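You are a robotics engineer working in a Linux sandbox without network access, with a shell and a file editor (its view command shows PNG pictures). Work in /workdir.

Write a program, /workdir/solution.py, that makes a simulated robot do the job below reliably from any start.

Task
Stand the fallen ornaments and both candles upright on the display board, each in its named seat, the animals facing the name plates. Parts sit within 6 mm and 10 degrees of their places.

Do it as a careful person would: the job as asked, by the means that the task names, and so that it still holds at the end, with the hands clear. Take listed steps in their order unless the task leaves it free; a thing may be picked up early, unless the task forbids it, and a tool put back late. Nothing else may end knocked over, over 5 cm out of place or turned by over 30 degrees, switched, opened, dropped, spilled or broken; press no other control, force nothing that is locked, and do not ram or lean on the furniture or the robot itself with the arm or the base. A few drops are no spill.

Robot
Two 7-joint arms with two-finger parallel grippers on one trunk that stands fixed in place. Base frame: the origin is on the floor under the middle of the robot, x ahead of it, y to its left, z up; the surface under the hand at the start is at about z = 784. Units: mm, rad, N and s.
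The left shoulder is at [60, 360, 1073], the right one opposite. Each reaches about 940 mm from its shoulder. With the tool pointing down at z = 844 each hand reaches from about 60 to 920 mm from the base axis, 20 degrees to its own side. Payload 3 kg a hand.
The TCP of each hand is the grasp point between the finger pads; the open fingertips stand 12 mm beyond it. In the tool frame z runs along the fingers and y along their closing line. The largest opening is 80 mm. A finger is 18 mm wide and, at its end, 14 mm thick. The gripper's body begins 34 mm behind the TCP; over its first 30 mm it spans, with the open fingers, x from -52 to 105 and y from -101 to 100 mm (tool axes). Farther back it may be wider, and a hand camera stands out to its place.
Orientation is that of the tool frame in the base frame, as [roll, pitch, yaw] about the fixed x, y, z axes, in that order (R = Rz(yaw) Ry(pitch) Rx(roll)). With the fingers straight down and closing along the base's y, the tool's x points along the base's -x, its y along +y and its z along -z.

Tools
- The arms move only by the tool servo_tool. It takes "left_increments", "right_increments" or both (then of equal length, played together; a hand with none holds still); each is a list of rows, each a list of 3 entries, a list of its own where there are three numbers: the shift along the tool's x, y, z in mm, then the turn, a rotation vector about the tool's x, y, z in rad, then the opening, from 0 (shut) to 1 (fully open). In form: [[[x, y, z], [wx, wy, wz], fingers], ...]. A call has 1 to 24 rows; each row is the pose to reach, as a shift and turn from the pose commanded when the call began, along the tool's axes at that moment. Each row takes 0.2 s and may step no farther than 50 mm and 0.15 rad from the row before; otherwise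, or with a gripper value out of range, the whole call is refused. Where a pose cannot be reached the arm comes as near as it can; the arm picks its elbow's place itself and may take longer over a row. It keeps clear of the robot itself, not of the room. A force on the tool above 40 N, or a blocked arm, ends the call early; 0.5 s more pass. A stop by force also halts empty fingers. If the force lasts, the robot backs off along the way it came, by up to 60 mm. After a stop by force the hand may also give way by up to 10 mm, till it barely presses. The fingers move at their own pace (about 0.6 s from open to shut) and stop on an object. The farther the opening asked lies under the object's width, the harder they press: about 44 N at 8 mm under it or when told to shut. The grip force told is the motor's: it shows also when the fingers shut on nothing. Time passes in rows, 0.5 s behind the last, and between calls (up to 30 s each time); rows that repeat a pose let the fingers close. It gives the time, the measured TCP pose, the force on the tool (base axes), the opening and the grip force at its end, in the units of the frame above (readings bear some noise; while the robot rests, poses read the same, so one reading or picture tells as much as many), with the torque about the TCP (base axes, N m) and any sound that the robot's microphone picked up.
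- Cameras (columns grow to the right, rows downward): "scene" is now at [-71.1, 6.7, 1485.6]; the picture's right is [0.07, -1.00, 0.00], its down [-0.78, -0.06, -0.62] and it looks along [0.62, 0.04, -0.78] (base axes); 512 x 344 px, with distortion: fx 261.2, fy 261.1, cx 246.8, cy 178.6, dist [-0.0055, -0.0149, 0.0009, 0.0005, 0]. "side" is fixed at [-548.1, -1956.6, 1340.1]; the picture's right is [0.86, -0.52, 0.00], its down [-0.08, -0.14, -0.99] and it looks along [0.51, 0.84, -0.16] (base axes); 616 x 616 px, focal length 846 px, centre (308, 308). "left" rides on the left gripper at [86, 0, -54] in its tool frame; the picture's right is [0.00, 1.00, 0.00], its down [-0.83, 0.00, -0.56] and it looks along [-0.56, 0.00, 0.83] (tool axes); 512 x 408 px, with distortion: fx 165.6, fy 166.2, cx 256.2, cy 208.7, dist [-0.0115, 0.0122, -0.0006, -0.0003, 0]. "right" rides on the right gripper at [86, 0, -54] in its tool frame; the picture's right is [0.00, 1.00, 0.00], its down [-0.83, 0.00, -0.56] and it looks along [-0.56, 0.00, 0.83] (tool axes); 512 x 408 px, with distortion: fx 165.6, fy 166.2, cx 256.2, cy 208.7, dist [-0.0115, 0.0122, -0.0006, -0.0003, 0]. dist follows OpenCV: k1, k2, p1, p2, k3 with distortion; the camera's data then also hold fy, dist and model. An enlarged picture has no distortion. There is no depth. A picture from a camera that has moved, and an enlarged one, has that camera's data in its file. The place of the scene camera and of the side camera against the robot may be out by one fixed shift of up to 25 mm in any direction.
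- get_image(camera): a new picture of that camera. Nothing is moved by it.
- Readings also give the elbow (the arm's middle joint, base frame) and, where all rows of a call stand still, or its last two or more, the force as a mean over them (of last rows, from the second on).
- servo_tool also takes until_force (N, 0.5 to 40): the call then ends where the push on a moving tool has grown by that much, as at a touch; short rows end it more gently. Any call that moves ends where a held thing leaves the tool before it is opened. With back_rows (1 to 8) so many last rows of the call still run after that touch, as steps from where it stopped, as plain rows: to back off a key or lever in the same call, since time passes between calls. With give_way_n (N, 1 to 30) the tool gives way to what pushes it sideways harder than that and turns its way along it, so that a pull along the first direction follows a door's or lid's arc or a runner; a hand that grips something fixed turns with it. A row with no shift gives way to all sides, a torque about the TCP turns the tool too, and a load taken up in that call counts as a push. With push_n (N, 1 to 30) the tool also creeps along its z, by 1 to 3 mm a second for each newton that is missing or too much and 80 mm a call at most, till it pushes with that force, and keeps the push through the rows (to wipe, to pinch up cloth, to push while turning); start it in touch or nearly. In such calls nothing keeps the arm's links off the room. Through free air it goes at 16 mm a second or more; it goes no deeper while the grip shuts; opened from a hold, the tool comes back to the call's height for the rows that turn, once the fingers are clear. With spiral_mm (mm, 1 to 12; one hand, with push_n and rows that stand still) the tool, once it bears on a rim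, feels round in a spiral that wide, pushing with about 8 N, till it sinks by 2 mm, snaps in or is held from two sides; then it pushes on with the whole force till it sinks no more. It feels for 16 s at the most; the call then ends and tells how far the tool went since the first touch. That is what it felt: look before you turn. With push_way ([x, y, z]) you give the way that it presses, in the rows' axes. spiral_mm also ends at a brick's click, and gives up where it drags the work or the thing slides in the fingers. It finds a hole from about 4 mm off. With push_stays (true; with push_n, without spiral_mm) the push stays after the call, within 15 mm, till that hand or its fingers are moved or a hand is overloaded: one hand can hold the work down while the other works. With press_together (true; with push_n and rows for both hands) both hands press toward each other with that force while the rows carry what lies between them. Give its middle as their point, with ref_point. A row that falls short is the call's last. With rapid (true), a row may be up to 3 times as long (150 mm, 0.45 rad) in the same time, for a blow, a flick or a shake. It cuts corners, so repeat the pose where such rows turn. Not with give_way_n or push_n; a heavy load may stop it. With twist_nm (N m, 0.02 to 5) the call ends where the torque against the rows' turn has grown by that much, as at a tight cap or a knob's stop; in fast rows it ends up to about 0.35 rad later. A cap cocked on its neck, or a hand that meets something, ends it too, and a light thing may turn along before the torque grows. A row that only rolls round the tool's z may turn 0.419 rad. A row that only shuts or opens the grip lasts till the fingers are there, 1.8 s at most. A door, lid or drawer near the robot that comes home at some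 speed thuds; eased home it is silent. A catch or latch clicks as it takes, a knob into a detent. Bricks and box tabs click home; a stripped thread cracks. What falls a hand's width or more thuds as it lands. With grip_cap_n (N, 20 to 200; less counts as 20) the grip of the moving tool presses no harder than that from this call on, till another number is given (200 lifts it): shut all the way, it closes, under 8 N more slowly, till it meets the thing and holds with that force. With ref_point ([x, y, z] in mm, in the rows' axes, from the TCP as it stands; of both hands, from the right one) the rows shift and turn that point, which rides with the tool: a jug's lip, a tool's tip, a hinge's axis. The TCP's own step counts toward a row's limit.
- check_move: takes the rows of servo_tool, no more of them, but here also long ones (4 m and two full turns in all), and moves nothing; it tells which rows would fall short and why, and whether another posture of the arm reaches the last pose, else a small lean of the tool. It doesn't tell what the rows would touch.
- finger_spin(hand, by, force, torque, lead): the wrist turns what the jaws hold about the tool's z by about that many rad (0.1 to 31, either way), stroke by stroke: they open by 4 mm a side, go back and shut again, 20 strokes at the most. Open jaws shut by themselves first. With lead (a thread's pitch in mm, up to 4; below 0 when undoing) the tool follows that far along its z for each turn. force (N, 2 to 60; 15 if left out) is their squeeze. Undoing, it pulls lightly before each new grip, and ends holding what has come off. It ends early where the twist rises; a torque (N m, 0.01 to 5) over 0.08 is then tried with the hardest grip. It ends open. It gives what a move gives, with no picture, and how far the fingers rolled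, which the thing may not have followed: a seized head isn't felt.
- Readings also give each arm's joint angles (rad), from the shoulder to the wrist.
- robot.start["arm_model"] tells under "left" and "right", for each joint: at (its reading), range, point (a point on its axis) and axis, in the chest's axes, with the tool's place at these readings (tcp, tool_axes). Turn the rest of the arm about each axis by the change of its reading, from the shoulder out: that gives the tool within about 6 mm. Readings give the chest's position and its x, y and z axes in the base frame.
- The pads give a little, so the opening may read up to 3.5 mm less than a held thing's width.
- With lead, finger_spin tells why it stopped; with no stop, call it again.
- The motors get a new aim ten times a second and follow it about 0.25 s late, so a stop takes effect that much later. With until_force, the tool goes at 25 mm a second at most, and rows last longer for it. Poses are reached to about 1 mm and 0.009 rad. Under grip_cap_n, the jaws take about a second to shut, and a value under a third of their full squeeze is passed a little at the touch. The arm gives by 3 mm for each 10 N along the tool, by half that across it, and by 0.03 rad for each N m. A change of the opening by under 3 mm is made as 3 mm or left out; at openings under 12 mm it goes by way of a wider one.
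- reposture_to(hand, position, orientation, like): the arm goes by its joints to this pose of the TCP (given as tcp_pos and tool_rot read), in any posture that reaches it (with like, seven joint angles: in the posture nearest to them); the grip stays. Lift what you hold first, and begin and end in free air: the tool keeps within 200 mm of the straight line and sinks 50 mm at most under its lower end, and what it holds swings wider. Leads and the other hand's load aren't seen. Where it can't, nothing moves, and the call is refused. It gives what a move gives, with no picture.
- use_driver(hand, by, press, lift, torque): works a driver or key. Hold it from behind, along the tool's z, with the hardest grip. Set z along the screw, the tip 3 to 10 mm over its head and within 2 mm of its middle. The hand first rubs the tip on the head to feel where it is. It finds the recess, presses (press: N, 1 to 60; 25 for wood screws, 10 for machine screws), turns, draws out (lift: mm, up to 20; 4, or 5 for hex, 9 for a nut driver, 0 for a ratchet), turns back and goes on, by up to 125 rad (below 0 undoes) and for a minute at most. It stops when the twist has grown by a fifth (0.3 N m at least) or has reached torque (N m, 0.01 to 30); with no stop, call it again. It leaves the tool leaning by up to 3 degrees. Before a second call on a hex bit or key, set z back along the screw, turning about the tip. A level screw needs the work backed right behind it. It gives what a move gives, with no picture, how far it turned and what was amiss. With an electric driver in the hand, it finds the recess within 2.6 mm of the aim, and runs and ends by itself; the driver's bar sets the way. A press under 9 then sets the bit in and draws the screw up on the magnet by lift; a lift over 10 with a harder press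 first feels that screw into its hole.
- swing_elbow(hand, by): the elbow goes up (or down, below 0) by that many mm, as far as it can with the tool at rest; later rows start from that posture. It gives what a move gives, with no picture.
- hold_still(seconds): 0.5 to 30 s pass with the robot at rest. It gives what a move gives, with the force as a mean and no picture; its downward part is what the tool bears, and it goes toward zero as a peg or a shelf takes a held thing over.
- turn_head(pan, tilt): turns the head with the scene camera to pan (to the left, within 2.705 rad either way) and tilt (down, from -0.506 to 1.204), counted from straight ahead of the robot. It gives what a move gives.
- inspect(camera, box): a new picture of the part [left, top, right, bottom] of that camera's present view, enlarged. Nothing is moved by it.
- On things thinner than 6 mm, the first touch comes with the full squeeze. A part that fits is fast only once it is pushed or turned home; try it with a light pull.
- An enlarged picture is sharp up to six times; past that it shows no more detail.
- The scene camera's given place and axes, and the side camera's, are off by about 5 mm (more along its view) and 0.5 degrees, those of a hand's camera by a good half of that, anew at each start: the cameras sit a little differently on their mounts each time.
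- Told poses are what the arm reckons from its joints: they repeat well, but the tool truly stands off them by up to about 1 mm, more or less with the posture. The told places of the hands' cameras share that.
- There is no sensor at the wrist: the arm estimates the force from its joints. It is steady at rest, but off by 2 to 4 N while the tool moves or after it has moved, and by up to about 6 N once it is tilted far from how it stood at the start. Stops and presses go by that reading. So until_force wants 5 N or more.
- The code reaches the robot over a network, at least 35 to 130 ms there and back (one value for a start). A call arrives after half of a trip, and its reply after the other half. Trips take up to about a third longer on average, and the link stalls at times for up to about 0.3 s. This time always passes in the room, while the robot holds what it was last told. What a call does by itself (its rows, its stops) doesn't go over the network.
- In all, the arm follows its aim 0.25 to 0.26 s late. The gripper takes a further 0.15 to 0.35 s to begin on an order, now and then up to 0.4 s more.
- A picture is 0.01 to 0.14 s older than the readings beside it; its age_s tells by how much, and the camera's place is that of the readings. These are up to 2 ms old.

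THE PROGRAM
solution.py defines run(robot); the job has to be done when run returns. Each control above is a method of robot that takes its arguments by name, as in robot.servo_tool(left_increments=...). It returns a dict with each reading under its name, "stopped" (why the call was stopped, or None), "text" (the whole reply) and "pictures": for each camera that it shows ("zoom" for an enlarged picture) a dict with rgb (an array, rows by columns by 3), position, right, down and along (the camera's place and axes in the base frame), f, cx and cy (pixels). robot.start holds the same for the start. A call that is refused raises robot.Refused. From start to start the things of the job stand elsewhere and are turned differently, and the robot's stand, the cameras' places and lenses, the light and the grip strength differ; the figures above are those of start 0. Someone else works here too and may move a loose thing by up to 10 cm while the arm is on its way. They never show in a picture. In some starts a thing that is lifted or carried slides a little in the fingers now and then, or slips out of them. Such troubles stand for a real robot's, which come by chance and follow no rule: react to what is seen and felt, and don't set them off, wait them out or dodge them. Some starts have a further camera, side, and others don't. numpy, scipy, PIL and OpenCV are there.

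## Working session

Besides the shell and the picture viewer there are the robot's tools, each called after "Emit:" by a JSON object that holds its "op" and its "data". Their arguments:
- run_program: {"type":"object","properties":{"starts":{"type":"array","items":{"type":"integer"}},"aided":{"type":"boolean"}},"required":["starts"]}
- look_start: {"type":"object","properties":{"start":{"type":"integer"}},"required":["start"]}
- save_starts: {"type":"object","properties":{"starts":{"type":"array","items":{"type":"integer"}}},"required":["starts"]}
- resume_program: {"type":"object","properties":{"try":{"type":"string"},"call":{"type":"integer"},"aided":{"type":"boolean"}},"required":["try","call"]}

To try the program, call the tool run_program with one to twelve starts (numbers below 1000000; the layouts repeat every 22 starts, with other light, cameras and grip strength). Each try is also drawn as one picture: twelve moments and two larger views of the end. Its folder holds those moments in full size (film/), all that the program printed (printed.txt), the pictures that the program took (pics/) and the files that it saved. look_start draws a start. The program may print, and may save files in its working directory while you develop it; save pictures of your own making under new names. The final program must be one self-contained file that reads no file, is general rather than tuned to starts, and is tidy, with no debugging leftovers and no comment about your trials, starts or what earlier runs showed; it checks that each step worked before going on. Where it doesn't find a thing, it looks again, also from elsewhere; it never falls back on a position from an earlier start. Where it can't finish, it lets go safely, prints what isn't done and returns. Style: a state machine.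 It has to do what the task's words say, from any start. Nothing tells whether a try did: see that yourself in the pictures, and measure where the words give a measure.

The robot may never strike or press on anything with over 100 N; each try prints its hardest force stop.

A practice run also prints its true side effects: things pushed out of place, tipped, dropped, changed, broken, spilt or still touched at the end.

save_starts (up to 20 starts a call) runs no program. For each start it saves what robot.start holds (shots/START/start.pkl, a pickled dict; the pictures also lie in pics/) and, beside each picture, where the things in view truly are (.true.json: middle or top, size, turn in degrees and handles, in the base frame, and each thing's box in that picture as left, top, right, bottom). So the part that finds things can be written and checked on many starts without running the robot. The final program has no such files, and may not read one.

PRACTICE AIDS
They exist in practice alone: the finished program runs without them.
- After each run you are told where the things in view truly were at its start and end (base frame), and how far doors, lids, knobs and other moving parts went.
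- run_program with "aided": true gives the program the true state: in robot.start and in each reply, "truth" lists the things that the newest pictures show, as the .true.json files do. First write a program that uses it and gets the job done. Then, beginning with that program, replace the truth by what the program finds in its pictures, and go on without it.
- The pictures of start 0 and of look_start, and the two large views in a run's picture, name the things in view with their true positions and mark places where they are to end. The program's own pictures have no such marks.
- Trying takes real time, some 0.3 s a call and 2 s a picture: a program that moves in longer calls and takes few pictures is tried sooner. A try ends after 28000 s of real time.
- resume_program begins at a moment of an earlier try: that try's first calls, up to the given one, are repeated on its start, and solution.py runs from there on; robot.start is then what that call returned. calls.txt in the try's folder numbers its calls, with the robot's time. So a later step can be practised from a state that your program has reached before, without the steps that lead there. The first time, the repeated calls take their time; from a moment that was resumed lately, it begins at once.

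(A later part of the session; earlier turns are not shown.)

Emit:
{"op": "run_program", "data": {"starts": [7,9,10,11,12,14,15,16,17,18,19,20], "aided": true}}

```text
start 7: the program ran to its end; ended at 916 s after 576 calls; force stops 0; side effects: none; picture: runs/030_start7/film.png
truly, at the start (base frame, mm): room spray bottle middle [678.0, 211.0, 806.0], turned -84.0 degrees; toy panda middle [678.0, 95.0, 807.0], turned -1.0 degrees; toy rhino middle [680.0, -22.0, 809.0], turned -170.0 degrees; gold candle middle [812.0, 201.0, 809.0], turned -95.0 degrees; gold candle middle [821.0, 89.0, 815.0], turned -62.0 degrees; toy lion middle [674.0, 322.0, 803.0], turned 7.0 degrees; toy tiger middle [855.0, -26.0, 801.0], turned 148.0 degrees; artificial flower pot middle [763.0, -225.0, 877.0], turned -104.0 degrees; lighter trigger middle [472.0, 893.0, 794.0], slid to -0.0 (shut 0.0, open 7.0); candle snuffer middle [537.0, 708.0, 802.0], turned -88.0 degrees; gas lighter middle [475.0, 862.0, 794.0], turned -90.0 degrees; display board middle [518.0, 65.0, 792.0], turned -90.0 degrees
truly, at the end (base frame, mm): room spray bottle middle [529.0, 354.0, 849.0], turned 0.0 degrees; toy panda middle [515.0, 272.0, 823.0], turned 179.0 degrees; toy rhino middle [517.0, 188.0, 823.0], turned -180.0 degrees; gold candle middle [530.0, 22.0, 826.0], turned 5.0 degrees; gold candle middle [529.0, 106.0, 826.0], turned -62.0 degrees; toy lion middle [522.0, -58.0, 826.0], turned 180.0 degrees; toy tiger middle [521.0, -136.0, 825.0], turned -180.0 degrees; artificial flower pot middle [489.0, -182.0, 958.0], turned 180.0 degrees
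truly, parts that move: lighter trigger slides from 0 (shut) to 7 (open) mm: -0 at the start, -0 to -0 on the way, -0 at the end; air freshener lid turns from 0 (shut) to 92 (open) degrees: -0 at the start, -0 to -0 on the way, -0 at the end; socket switch turns from -6 (shut) to 6 (open) degrees: -6 at the start, -6 to -6 on the way, -6 at the end; small spray bottle trigger turns from 0 (shut) to 20 (open) degrees: -0 at the start, -0 to -0 on the way, -0 at the end
the panda stands in its seat
the rhino stands in its seat
the lion stands in its seat
pick: the spray is not where it was
the spray stands in its seat
the candle stands in its seat
the candle stands in its seat
the tiger stands in its seat
the pot stands in its seat
All things stand in their seats.

start 9: the program ran to its end; ended at 1214 s after 750 calls; force stops 0; side effects: none; picture: runs/030_start9/film.png
truly, at the start (base frame, mm): room spray bottle middle [674.0, 191.0, 806.0], turned -85.0 degrees; toy panda middle [672.0, 75.0, 807.0], turned -2.0 degrees; toy rhino middle [671.0, -42.0, 809.0], turned -172.0 degrees; gold candle middle [816.0, 171.0, 809.0], turned -53.0 degrees; gold candle middle [815.0, 79.0, 815.0], turned -92.0 degrees; toy lion middle [672.0, 302.0, 803.0], turned 6.0 degrees; toy tiger middle [851.0, -45.0, 801.0], turned 159.0 degrees; artificial flower pot middle [763.0, -225.0, 877.0], turned -104.0 degrees; display board middle [518.0, 65.0, 792.0], turned -90.0 degrees; lighter trigger middle [472.0, 893.0, 794.0], slid to -0.0 (shut 0.0, open 7.0); candle snuffer middle [537.0, 708.0, 802.0], turned -88.0 degrees; gas lighter middle [475.0, 862.0, 794.0], turned -90.0 degrees; flat tray middle [672.0, 130.0, 788.0], turned -90.0 degrees
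truly, at the end (base frame, mm): room spray bottle middle [530.0, 353.0, 849.0], turned 0.0 degrees; toy panda middle [514.0, 272.0, 823.0], turned -180.0 degrees; toy rhino middle [517.0, 188.0, 823.0], turned 180.0 degrees; gold candle middle [528.0, 23.0, 826.0], turned -175.0 degrees; gold candle middle [529.0, 106.0, 826.0], turned -101.0 degrees; toy lion middle [522.0, -58.0, 826.0], turned -180.0 degrees; toy tiger middle [520.0, -134.0, 825.0], turned 180.0 degrees; artificial flower pot middle [489.0, -182.0, 958.0], turned 179.0 degrees
truly, parts that move: lighter trigger slides from 0 (shut) to 7 (open) mm: -0 at the start, -0 to -0 on the way, -0 at the end; air freshener lid turns from 0 (shut) to 92 (open) degrees: -0 at the start, -0 to -0 on the way, -0 at the end; socket switch turns from -6 (shut) to 6 (open) degrees: -6 at the start, -6 to -6 on the way, -6 at the end; small spray bottle trigger turns from 0 (shut) to 20 (open) degrees: -0 at the start, -0 to -0 on the way, -0 at the end; air freshener lid catch slides from 0 (shut) to 4 (open) mm: -0 at the start, -0 to -0 on the way, -0 at the end; spray button slides from 0 (shut) to 2 (open) mm: -0 at the start, -0 to -0 on the way, -0 at the end
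the panda stands in its seat
pass_on: the rhino slipped out of the right hand
the rhino stands in its seat
place: stopped (right hand): the held thing left the tool; the commanded pose is now the measured one
the lion stands in its seat
the spray stands in its seat
the candle stands in its seat
the tiger stands in its seat
the candle stands in its seat
the pot stands in its seat
All things stand in their seats.

start 10: the program ran to its end; ended at 990 s after 616 calls; force stops 0; side effects: none; picture: runs/030_start10/film.png
truly, at the start (base frame, mm): room spray bottle middle [674.0, 212.0, 806.0], turned -86.0 degrees; toy panda middle [670.0, 97.0, 807.0], turned -3.0 degrees; toy rhino middle [668.0, -20.0, 809.0], turned -172.0 degrees; gold candle middle [834.0, 201.0, 809.0], turned -110.0 degrees; gold candle middle [820.0, 112.0, 815.0], turned -51.0 degrees; toy lion middle [673.0, 324.0, 803.0], turned 5.0 degrees; toy tiger middle [863.0, -28.0, 801.0], turned 175.0 degrees; artificial flower pot middle [763.0, -225.0, 877.0], turned -104.0 degrees; lighter trigger middle [472.0, 893.0, 794.0], slid to -0.0 (shut 0.0, open 7.0); candle snuffer middle [537.0, 708.0, 802.0], turned -88.0 degrees; gas lighter middle [475.0, 862.0, 794.0], turned -90.0 degrees; display board middle [518.0, 65.0, 792.0], turned -90.0 degrees; top desk drawer middle [389.0, 816.0, 647.0], slid to 0.0 (shut 0.0, open 360.0)
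truly, at the end (base frame, mm): room spray bottle middle [528.0, 354.0, 849.0], turned 0.0 degrees; toy panda middle [516.0, 272.0, 823.0], turned -180.0 degrees; toy rhino middle [517.0, 189.0, 823.0], turned -180.0 degrees; gold candle middle [529.0, 23.0, 826.0], turned 65.0 degrees; gold candle middle [528.0, 106.0, 826.0], turned -62.0 degrees; toy lion middle [523.0, -58.0, 826.0], turned 179.0 degrees; toy tiger middle [522.0, -135.0, 825.0], turned -180.0 degrees; artificial flower pot middle [490.0, -182.0, 958.0], turned 180.0 degrees
truly, parts that move: lighter trigger slides from 0 (shut) to 7 (open) mm: -0 at the start, -0 to -0 on the way, -0 at the end; top desk drawer slides from 0 (shut) to 360 (open) mm: 0 at the start, 0 to 0 on the way, 0 at the end; air freshener lid turns from 0 (shut) to 92 (open) degrees: -0 at the start, -0 to -0 on the way, -0 at the end; spray button slides from 0 (shut) to 2 (open) mm: -0 at the start, -0 to -0 on the way, -0 at the end; socket switch turns from -6 (shut) to 6 (open) degrees: -6 at the start, -6 to -6 on the way, -6 at the end
the panda stands in its seat
the lion stands in its seat
the spray stands in its seat
the candle stands in its seat
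the candle stands in its seat
the rhino stands in its seat
the tiger stands in its seat
the pot stands in its seat
All things stand in their seats.

start 11: the program ran to its end; ended at 866 s after 559 calls; force stops 1, the hardest at 40 N; side effects: none; picture: runs/030_start11/film.png
truly, at the start (base frame, mm): room spray bottle middle [674.0, 191.0, 806.0], turned -85.0 degrees; toy panda middle [672.0, 75.0, 807.0], turned -2.0 degrees; toy rhino middle [671.0, -42.0, 809.0], turned -172.0 degrees; gold candle middle [802.0, 240.0, 809.0], turned -54.0 degrees; gold candle middle [813.0, 67.0, 815.0], turned -100.0 degrees; toy lion middle [672.0, 302.0, 803.0], turned 6.0 degrees; toy tiger middle [860.0, -46.0, 801.0], turned 169.0 degrees; artificial flower pot middle [763.0, -225.0, 877.0], turned -104.0 degrees; lighter trigger middle [472.0, 893.0, 794.0], slid to -0.0 (shut 0.0, open 7.0); candle snuffer middle [537.0, 708.0, 802.0], turned -88.0 degrees; gas lighter middle [475.0, 862.0, 794.0], turned -90.0 degrees; display board middle [518.0, 65.0, 792.0], turned -90.0 degrees; top desk drawer middle [389.0, 816.0, 647.0], slid to 0.0 (shut 0.0, open 360.0)
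truly, at the end (base frame, mm): room spray bottle middle [530.0, 354.0, 849.0], turned 0.0 degrees; toy panda middle [516.0, 272.0, 823.0], turned 180.0 degrees; toy rhino middle [517.0, 189.0, 823.0], turned 180.0 degrees; gold candle middle [529.0, 23.0, 826.0], turned -54.0 degrees; gold candle middle [529.0, 106.0, 826.0], turned -111.0 degrees; toy lion middle [521.0, -59.0, 826.0], turned -180.0 degrees; toy tiger middle [522.0, -135.0, 825.0], turned -180.0 degrees; artificial flower pot middle [489.0, -182.0, 958.0], turned 180.0 degrees
truly, parts that move: lighter trigger slides from 0 (shut) to 7 (open) mm: -0 at the start, -0 to -0 on the way, -0 at the end; top desk drawer slides from 0 (shut) to 360 (open) mm: 0 at the start, 0 to 0 on the way, 0 at the end; small spray bottle trigger turns from 0 (shut) to 20 (open) degrees: -0 at the start, -0 to -0 on the way, -0 at the end; air freshener lid turns from 0 (shut) to 92 (open) degrees: -0 at the start, -0 to -0 on the way, -0 at the end; socket switch turns from -6 (shut) to 6 (open) degrees: -6 at the start, -6 to -6 on the way, -6 at the end; air freshener lid catch slides from 0 (shut) to 4 (open) mm: -0 at the start, -0 to -0 on the way, -0 at the end; spray button slides from 0 (shut) to 2 (open) mm: -0 at the start, -0 to -0 on the way, -0 at the end
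the panda stands in its seat
the rhino stands in its seat
the lion stands in its seat
the spray stands in its seat
the candle stands in its seat
the candle stands in its seat
the tiger stands in its seat
the pot stands in its seat
All things stand in their seats.

start 12: the program ran to its end; ended at 1218 s after 749 calls; force stops 0; side effects: none; picture: runs/030_start12/film.png
truly, at the start (base frame, mm): room spray bottle middle [674.0, 41.0, 806.0], turned -85.0 degrees; toy panda middle [672.0, -75.0, 807.0], turned -2.0 degrees; toy rhino middle [671.0, -192.0, 809.0], turned -172.0 degrees; gold candle middle [813.0, 4.0, 809.0], turned -55.0 degrees; gold candle middle [792.0, -79.0, 815.0], turned -85.0 degrees; toy lion middle [672.0, 152.0, 803.0], turned 6.0 degrees; toy tiger middle [863.0, -181.0, 801.0], turned 155.0 degrees; artificial flower pot middle [763.0, -375.0, 877.0], turned -104.0 degrees; air freshener lid catch middle [867.0, 165.0, 992.0], slid to -0.0 (shut 0.0, open 4.0); spray button middle [885.0, 165.0, 996.0], slid to -0.0 (shut 0.0, open 2.0); air freshener lid middle [857.0, 164.0, 892.0], turned to -0.0 degrees (shut 0.0, open 92.0); air freshener middle [877.0, 165.0, 890.0], turned -89.0 degrees; refill can middle [881.0, 164.0, 867.0], turned -82.0 degrees; flat tray middle [672.0, -20.0, 788.0], turned -90.0 degrees; display board middle [518.0, -85.0, 792.0], turned -90.0 degrees
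truly, at the end (base frame, mm): room spray bottle middle [529.0, 205.0, 849.0], turned 0.0 degrees; toy panda middle [515.0, 121.0, 823.0], turned 179.0 degrees; toy rhino middle [517.0, 39.0, 823.0], turned -180.0 degrees; gold candle middle [527.0, -44.0, 826.0], turned 96.0 degrees; gold candle middle [529.0, -127.0, 826.0], turned -75.0 degrees; toy lion middle [522.0, -209.0, 826.0], turned 180.0 degrees; toy tiger middle [520.0, -285.0, 825.0], turned 180.0 degrees; artificial flower pot middle [490.0, -332.0, 958.0], turned 179.0 degrees; candle snuffer middle [537.0, 558.0, 802.0], turned -88.0 degrees
truly, parts that move: air freshener lid catch slides from 0 (shut) to 4 (open) mm: -0 at the start, -0 to -0 on the way, -0 at the end; spray button slides from 0 (shut) to 2 (open) mm: -0 at the start, -0 to -0 on the way, -0 at the end; air freshener lid turns from 0 (shut) to 92 (open) degrees: -0 at the start, -0 to -0 on the way, -0 at the end; socket switch turns from -6 (shut) to 6 (open) degrees: -6 at the start, -6 to -6 on the way, -6 at the end
the panda stands in its seat
the rhino stands in its seat
pass_on: no clear way for the left hand
the lion stands in its seat
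the spray stands in its seat
the candle stands in its seat
the candle stands in its seat
the tiger stands in its seat
place: stopped in row 12 (right hand): the arm was blocked (hand on something outside); the commanded pose is now the measured one
recover: the right hand fell short
recover: the right hand fell short
the pot stands in its seat
All things stand in their seats.

start 14: the program ran to its end; ended at 993 s after 616 calls; force stops 0; side effects: none; picture: runs/030_start14/film.png
truly, at the start (base frame, mm): room spray bottle middle [679.0, 197.0, 806.0], turned -86.0 degrees; toy panda middle [675.0, 82.0, 807.0], turned -3.0 degrees; toy rhino middle [672.0, -35.0, 809.0], turned -173.0 degrees; gold candle middle [815.0, 262.0, 809.0], turned -74.0 degrees; gold candle middle [817.0, 109.0, 815.0], turned -73.0 degrees; toy lion middle [679.0, 309.0, 803.0], turned 5.0 degrees; toy tiger middle [864.0, -30.0, 801.0], turned 154.0 degrees; artificial flower pot middle [763.0, -225.0, 877.0], turned -104.0 degrees; lighter trigger middle [472.0, 893.0, 794.0], slid to -0.0 (shut 0.0, open 7.0); candle snuffer middle [537.0, 708.0, 802.0], turned -88.0 degrees; gas lighter middle [475.0, 862.0, 794.0], turned -90.0 degrees; display board middle [518.0, 65.0, 792.0], turned -90.0 degrees
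truly, at the end (base frame, mm): room spray bottle middle [530.0, 353.0, 849.0], turned 0.0 degrees; toy panda middle [515.0, 272.0, 823.0], turned -180.0 degrees; toy rhino middle [517.0, 189.0, 823.0], turned -180.0 degrees; gold candle middle [528.0, 23.0, 826.0], turned -174.0 degrees; gold candle middle [529.0, 106.0, 826.0], turned -83.0 degrees; toy lion middle [521.0, -58.0, 826.0], turned 180.0 degrees; toy tiger middle [521.0, -136.0, 825.0], turned 180.0 degrees; artificial flower pot middle [489.0, -182.0, 958.0], turned 180.0 degrees
truly, parts that move: lighter trigger slides from 0 (shut) to 7 (open) mm: -0 at the start, -0 to -0 on the way, -0 at the end; air freshener lid turns from 0 (shut) to 92 (open) degrees: -0 at the start, -0 to -0 on the way, -0 at the end; socket switch turns from -6 (shut) to 6 (open) degrees: -6 at the start, -6 to -6 on the way, -6 at the end; air freshener lid catch slides from 0 (shut) to 4 (open) mm: -0 at the start, -0 to -0 on the way, -0 at the end; spray button slides from 0 (shut) to 2 (open) mm: -0 at the start, -0 to -0 on the way, -0 at the end
the panda stands in its seat
the lion stands in its seat
the spray stands in its seat
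the candle stands in its seat
the candle stands in its seat
the rhino stands in its seat
the tiger stands in its seat
the pot stands in its seat
All things stand in their seats.

start 15: the program ran to its end; ended at 1179 s after 720 calls; force stops 0; side effects: none; picture: runs/030_start15/film.png
truly, at the start (base frame, mm): room spray bottle middle [674.0, 191.0, 806.0], turned -85.0 degrees; toy panda middle [672.0, 75.0, 807.0], turned -2.0 degrees; toy rhino middle [671.0, -42.0, 809.0], turned -172.0 degrees; gold candle middle [806.0, 221.0, 809.0], turned -82.0 degrees; gold candle middle [801.0, 108.0, 815.0], turned -96.0 degrees; toy lion middle [672.0, 302.0, 803.0], turned 6.0 degrees; toy tiger middle [857.0, 9.0, 801.0], turned 174.0 degrees; artificial flower pot middle [763.0, -225.0, 877.0], turned -104.0 degrees; display board middle [518.0, 65.0, 792.0], turned -90.0 degrees; flat tray middle [672.0, 130.0, 788.0], turned -90.0 degrees; lighter trigger middle [472.0, 893.0, 794.0], slid to -0.0 (shut 0.0, open 7.0); candle snuffer middle [537.0, 708.0, 802.0], turned -88.0 degrees; gas lighter middle [475.0, 862.0, 794.0], turned -90.0 degrees; top desk drawer middle [389.0, 816.0, 647.0], slid to 0.0 (shut 0.0, open 360.0)
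truly, at the end (base frame, mm): room spray bottle middle [529.0, 354.0, 849.0], turned 0.0 degrees; toy panda middle [515.0, 272.0, 823.0], turned 180.0 degrees; toy rhino middle [517.0, 189.0, 823.0], turned 180.0 degrees; gold candle middle [529.0, 22.0, 826.0], turned 36.0 degrees; gold candle middle [529.0, 106.0, 826.0], turned -106.0 degrees; toy lion middle [520.0, -57.0, 826.0], turned 180.0 degrees; toy tiger middle [520.0, -135.0, 825.0], turned -179.0 degrees; artificial flower pot middle [489.0, -183.0, 958.0], turned 180.0 degrees
truly, parts that move: lighter trigger slides from 0 (shut) to 7 (open) mm: -0 at the start, -0 to -0 on the way, -0 at the end; top desk drawer slides from 0 (shut) to 360 (open) mm: 0 at the start, 0 to 0 on the way, 0 at the end; air freshener lid turns from 0 (shut) to 92 (open) degrees: -0 at the start, -0 to -0 on the way, -0 at the end; socket switch turns from -6 (shut) to 6 (open) degrees: -6 at the start, -6 to -6 on the way, -6 at the end; air freshener switch slides from 0 (shut) to 14 (open) mm: 0 at the start, 0 to 0 on the way, 0 at the end
the panda stands in its seat
abandon: there was no way on for the lion
the lion stands in its seat
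the spray stands in its seat
the candle stands in its seat
the candle stands in its seat
the tiger stands in its seat
the rhino stands in its seat
the pot stands in its seat
All things stand in their seats.

start 16: the program ran to its end; ended at 1134 s after 721 calls; force stops 0; side effects: none; picture: runs/030_start16/film.png
truly, at the start (base frame, mm): room spray bottle middle [674.0, 191.0, 806.0], turned -85.0 degrees; toy panda middle [672.0, 75.0, 807.0], turned -2.0 degrees; toy rhino middle [671.0, -42.0, 809.0], turned -172.0 degrees; gold candle middle [824.0, 199.0, 809.0], turned -89.0 degrees; gold candle middle [816.0, 75.0, 815.0], turned -74.0 degrees; toy lion middle [672.0, 302.0, 803.0], turned 6.0 degrees; toy tiger middle [852.0, -52.0, 801.0], turned 171.0 degrees; artificial flower pot middle [763.0, -225.0, 877.0], turned -104.0 degrees; display board middle [518.0, 65.0, 792.0], turned -90.0 degrees; lighter trigger middle [472.0, 893.0, 794.0], slid to -0.0 (shut 0.0, open 7.0); candle snuffer middle [537.0, 708.0, 802.0], turned -88.0 degrees; gas lighter middle [475.0, 862.0, 794.0], turned -90.0 degrees; flat tray middle [672.0, 130.0, 788.0], turned -90.0 degrees
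truly, at the end (base frame, mm): room spray bottle middle [529.0, 354.0, 849.0], turned 0.0 degrees; toy panda middle [515.0, 272.0, 823.0], turned 180.0 degrees; toy rhino middle [678.0, 6.0, 812.0], turned 149.0 degrees; gold candle middle [529.0, 23.0, 826.0], turned 66.0 degrees; gold candle middle [528.0, 105.0, 826.0], turned 57.0 degrees; toy lion middle [521.0, -58.0, 826.0], turned 179.0 degrees; toy tiger middle [522.0, -135.0, 825.0], turned -180.0 degrees; artificial flower pot middle [489.0, -182.0, 958.0], turned 179.0 degrees
truly, parts that move: lighter trigger slides from 0 (shut) to 7 (open) mm: -0 at the start, -0 to -0 on the way, -0 at the end; air freshener lid turns from 0 (shut) to 92 (open) degrees: -0 at the start, -0 to -0 on the way, -0 at the end; spray button slides from 0 (shut) to 2 (open) mm: -0 at the start, -0 to -0 on the way, -0 at the end; socket switch turns from -6 (shut) to 6 (open) degrees: -6 at the start, -6 to -6 on the way, -6 at the end; small spray bottle trigger turns from 0 (shut) to 20 (open) degrees: -0 at the start, -0 to -0 on the way, -0 at the end; air freshener lid catch slides from 0 (shut) to 4 (open) mm: -0 at the start, -0 to -0 on the way, -0 at the end
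the panda stands in its seat
the lion stands in its seat
lift: the spray slipped out of the left hand
the spray stands in its seat
the candle stands in its seat
place: the candle does not go into its seat
the candle stands in its seat
lift: the rhino slipped out of the right hand
the tiger stands in its seat
the pot stands in its seat
Not done: rhino

start 17: the program ran to its end; ended at 1052 s after 708 calls; force stops 0; side effects: none; picture: runs/030_start17/film.png
truly, at the start (base frame, mm): room spray bottle middle [681.0, 198.0, 806.0], turned -86.0 degrees; toy panda middle [677.0, 83.0, 807.0], turned -3.0 degrees; toy rhino middle [674.0, -34.0, 809.0], turned -173.0 degrees; gold candle middle [839.0, 149.0, 809.0], turned -82.0 degrees; gold candle middle [811.0, 63.0, 815.0], turned -82.0 degrees; toy lion middle [681.0, 310.0, 803.0], turned 5.0 degrees; toy tiger middle [860.0, -35.0, 801.0], turned 162.0 degrees; artificial flower pot middle [763.0, -225.0, 877.0], turned -104.0 degrees; lighter trigger middle [472.0, 893.0, 794.0], slid to -0.0 (shut 0.0, open 7.0); candle snuffer middle [537.0, 708.0, 802.0], turned -88.0 degrees; gas lighter middle [475.0, 862.0, 794.0], turned -90.0 degrees; display board middle [518.0, 65.0, 792.0], turned -90.0 degrees
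truly, at the end (base frame, mm): room spray bottle middle [530.0, 353.0, 849.0], turned -1.0 degrees; toy panda middle [515.0, 271.0, 823.0], turned 180.0 degrees; toy rhino middle [517.0, 189.0, 823.0], turned 180.0 degrees; gold candle middle [529.0, 23.0, 826.0], turned 36.0 degrees; gold candle middle [529.0, 106.0, 826.0], turned 38.0 degrees; toy lion middle [521.0, -59.0, 826.0], turned 180.0 degrees; toy tiger middle [520.0, -134.0, 825.0], turned 180.0 degrees; artificial flower pot middle [490.0, -182.0, 958.0], turned 180.0 degrees
truly, parts that move: lighter trigger slides from 0 (shut) to 7 (open) mm: -0 at the start, -0 to -0 on the way, -0 at the end; air freshener lid turns from 0 (shut) to 92 (open) degrees: -0 at the start, -0 to -0 on the way, -0 at the end; spray button slides from 0 (shut) to 2 (open) mm: -0 at the start, -0 to -0 on the way, -0 at the end; socket switch turns from -6 (shut) to 6 (open) degrees: -6 at the start, -6 to -6 on the way, -6 at the end; small spray bottle trigger turns from 0 (shut) to 20 (open) degrees: -0 at the start, -0 to -0 on the way, -0 at the end; air freshener lid catch slides from 0 (shut) to 4 (open) mm: -0 at the start, -0 to -0 on the way, -0 at the end
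the panda stands in its seat
the lion stands in its seat
the spray stands in its seat
the candle stands in its seat
the candle stands in its seat
the rhino stands in its seat
survey: the right hand fell short
the tiger stands in its seat
the pot stands in its seat
All things stand in their seats.

start 18: the program ran to its end; ended at 1012 s after 607 calls; force stops 0; side effects: none; picture: runs/030_start18/film.png
truly, at the start (base frame, mm): room spray bottle middle [674.0, 141.0, 806.0], turned -85.0 degrees; toy panda middle [672.0, 25.0, 807.0], turned -2.0 degrees; toy rhino middle [671.0, -92.0, 809.0], turned -172.0 degrees; gold candle middle [836.0, 146.0, 809.0], turned -91.0 degrees; gold candle middle [792.0, 58.0, 815.0], turned -86.0 degrees; toy lion middle [672.0, 252.0, 803.0], turned 6.0 degrees; toy tiger middle [872.0, -87.0, 801.0], turned 167.0 degrees; artificial flower pot middle [763.0, -275.0, 877.0], turned -104.0 degrees; lighter trigger middle [472.0, 843.0, 794.0], slid to -0.0 (shut 0.0, open 7.0); gas lighter middle [475.0, 812.0, 794.0], turned -90.0 degrees; candle snuffer middle [537.0, 658.0, 802.0], turned -88.0 degrees; display board middle [518.0, 15.0, 792.0], turned -90.0 degrees; flat tray middle [672.0, 80.0, 788.0], turned -90.0 degrees; top desk drawer middle [389.0, 766.0, 647.0], slid to 0.0 (shut 0.0, open 360.0)
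truly, at the end (base frame, mm): room spray bottle middle [529.0, 303.0, 849.0], turned 0.0 degrees; toy panda middle [515.0, 222.0, 823.0], turned 180.0 degrees; toy rhino middle [517.0, 139.0, 823.0], turned -180.0 degrees; gold candle middle [529.0, -26.0, 826.0], turned -83.0 degrees; gold candle middle [528.0, 57.0, 826.0], turned -77.0 degrees; toy lion middle [521.0, -108.0, 826.0], turned 180.0 degrees; toy tiger middle [521.0, -186.0, 825.0], turned -180.0 degrees; artificial flower pot middle [488.0, -232.0, 958.0], turned 180.0 degrees; candle snuffer middle [537.0, 658.0, 802.0], turned -88.0 degrees
truly, parts that move: lighter trigger slides from 0 (shut) to 7 (open) mm: -0 at the start, -0 to -0 on the way, -0 at the end; top desk drawer slides from 0 (shut) to 360 (open) mm: 0 at the start, 0 to 0 on the way, 0 at the end; small spray bottle trigger turns from 0 (shut) to 20 (open) degrees: -0 at the start, -0 to -0 on the way, -0 at the end; air freshener lid catch slides from 0 (shut) to 4 (open) mm: -0 at the start, -0 to -0 on the way, -0 at the end; air freshener lid turns from 0 (shut) to 92 (open) degrees: -0 at the start, -0 to -0 on the way, -0 at the end; spray button slides from 0 (shut) to 2 (open) mm: -0 at the start, -0 to -0 on the way, -0 at the end; air freshener switch slides from 0 (shut) to 14 (open) mm: 0 at the start, 0 to 0 on the way, 0 at the end; socket switch turns from -6 (shut) to 6 (open) degrees: -6 at the start, -6 to -6 on the way, -6 at the end
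the panda stands in its seat
the rhino stands in its seat
the lion stands in its seat
the spray stands in its seat
the candle stands in its seat
the tiger stands in its seat
the candle stands in its seat
the pot stands in its seat
All things stand in their seats.

start 19: the program ran to its end; ended at 970 s after 596 calls; force stops 0; side effects: none; picture: runs/030_start19/film.png
truly, at the start (base frame, mm): room spray bottle middle [682.0, 238.0, 806.0], turned -85.0 degrees; toy panda middle [680.0, 123.0, 807.0], turned -2.0 degrees; toy rhino middle [679.0, 5.0, 809.0], turned -172.0 degrees; gold candle middle [806.0, 238.0, 809.0], turned -84.0 degrees; gold candle middle [793.0, 157.0, 815.0], turned -89.0 degrees; toy lion middle [681.0, 350.0, 803.0], turned 6.0 degrees; toy tiger middle [853.0, 14.0, 801.0], turned 168.0 degrees; artificial flower pot middle [763.0, -175.0, 877.0], turned -104.0 degrees; display board middle [518.0, 115.0, 792.0], turned -90.0 degrees; lighter trigger middle [472.0, 943.0, 794.0], slid to -0.0 (shut 0.0, open 7.0); candle snuffer middle [537.0, 758.0, 802.0], turned -88.0 degrees; gas lighter middle [475.0, 912.0, 794.0], turned -90.0 degrees; flat tray middle [680.0, 177.0, 788.0], turned -90.0 degrees; top desk drawer middle [389.0, 866.0, 647.0], slid to 0.0 (shut 0.0, open 360.0)
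truly, at the end (base frame, mm): room spray bottle middle [529.0, 404.0, 849.0], turned -90.0 degrees; toy panda middle [516.0, 322.0, 823.0], turned 180.0 degrees; toy rhino middle [517.0, 238.0, 823.0], turned 180.0 degrees; gold candle middle [529.0, 73.0, 826.0], turned -84.0 degrees; gold candle middle [529.0, 156.0, 826.0], turned -90.0 degrees; toy lion middle [522.0, -8.0, 826.0], turned 180.0 degrees; toy tiger middle [521.0, -87.0, 825.0], turned 180.0 degrees; artificial flower pot middle [489.0, -132.0, 958.0], turned 180.0 degrees
truly, parts that move: lighter trigger slides from 0 (shut) to 7 (open) mm: -0 at the start, -0 to -0 on the way, -0 at the end; top desk drawer slides from 0 (shut) to 360 (open) mm: 0 at the start, 0 to 0 on the way, 0 at the end; air freshener lid turns from 0 (shut) to 92 (open) degrees: -0 at the start, -0 to -0 on the way, -0 at the end; socket switch turns from -6 (shut) to 6 (open) degrees: -6 at the start, -6 to -6 on the way, -6 at the end; small spray bottle trigger turns from 0 (shut) to 20 (open) degrees: -0 at the start, -0 to -0 on the way, -0 at the end
the panda stands in its seat
the lion stands in its seat
the spray stands in its seat
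the candle stands in its seat
the candle stands in its seat
the rhino stands in its seat
the tiger stands in its seat
the pot stands in its seat
All things stand in their seats.

start 20: the program ran to its end; ended at 1160 s after 754 calls; force stops 0; side effects: none; picture: runs/030_start20/film.png
truly, at the start (base frame, mm): room spray bottle middle [674.0, 41.0, 806.0], turned -85.0 degrees; toy panda middle [672.0, -75.0, 807.0], turned -2.0 degrees; toy rhino middle [671.0, -192.0, 809.0], turned -172.0 degrees; gold candle middle [823.0, 64.0, 809.0], turned -65.0 degrees; gold candle middle [786.0, -62.0, 815.0], turned -86.0 degrees; toy lion middle [672.0, 152.0, 803.0], turned 6.0 degrees; toy tiger middle [857.0, -184.0, 801.0], turned 163.0 degrees; artificial flower pot middle [763.0, -375.0, 877.0], turned -104.0 degrees; lighter trigger middle [472.0, 743.0, 794.0], slid to -0.0 (shut 0.0, open 7.0); gas lighter middle [475.0, 712.0, 794.0], turned -90.0 degrees; candle snuffer middle [537.0, 558.0, 802.0], turned -88.0 degrees; sponge middle [615.0, 710.0, 800.0]; top desk drawer middle [389.0, 666.0, 647.0], slid to 0.0 (shut 0.0, open 360.0); refill can middle [670.0, 600.0, 854.0], turned -80.0 degrees; display board middle [518.0, -85.0, 792.0], turned -90.0 degrees; mug middle [625.0, 855.0, 831.0], turned -160.0 degrees
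truly, at the end (base frame, mm): room spray bottle middle [529.0, 205.0, 849.0], turned -180.0 degrees; toy panda middle [515.0, 122.0, 823.0], turned 180.0 degrees; toy rhino middle [517.0, 38.0, 823.0], turned 180.0 degrees; gold candle middle [529.0, -44.0, 826.0], turned 5.0 degrees; gold candle middle [529.0, -127.0, 826.0], turned -86.0 degrees; toy lion middle [522.0, -208.0, 826.0], turned 180.0 degrees; toy tiger middle [521.0, -285.0, 825.0], turned -180.0 degrees; artificial flower pot middle [428.0, -25.0, 947.0], turned 30.0 degrees; candle snuffer middle [537.0, 558.0, 802.0], turned -88.0 degrees
truly, parts that move: lighter trigger slides from 0 (shut) to 7 (open) mm: -0 at the start, -0 to -0 on the way, -0 at the end; top desk drawer slides from 0 (shut) to 360 (open) mm: 0 at the start, 0 to 0 on the way, 0 at the end; air freshener lid turns from 0 (shut) to 92 (open) degrees: -0 at the start, -0 to -0 on the way, -0 at the end; air freshener lid catch slides from 0 (shut) to 4 (open) mm: -0 at the start, -0 to -0 on the way, -0 at the end; spray button slides from 0 (shut) to 2 (open) mm: -0 at the start, -0 to -0 on the way, -0 at the end; socket switch turns from -6 (shut) to 6 (open) degrees: -6 at the start, -6 to -6 on the way, -6 at the end; air freshener switch slides from 0 (shut) to 14 (open) mm: 0 at the start, 0 to 0 on the way, 0 at the end
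the panda stands in its seat
the lion stands in its seat
the spray stands in its seat
the candle stands in its seat
the candle stands in its seat
the rhino stands in its seat
the tiger stands in its seat
pass_on: no clear way for the left hand
pass_on: no clear way for the left hand
pass_on: the left hand fell short
recover: the left hand fell short
recover: the left hand fell short
recover: the left hand fell short
place: no clear way for the left hand
Not done: pot
```

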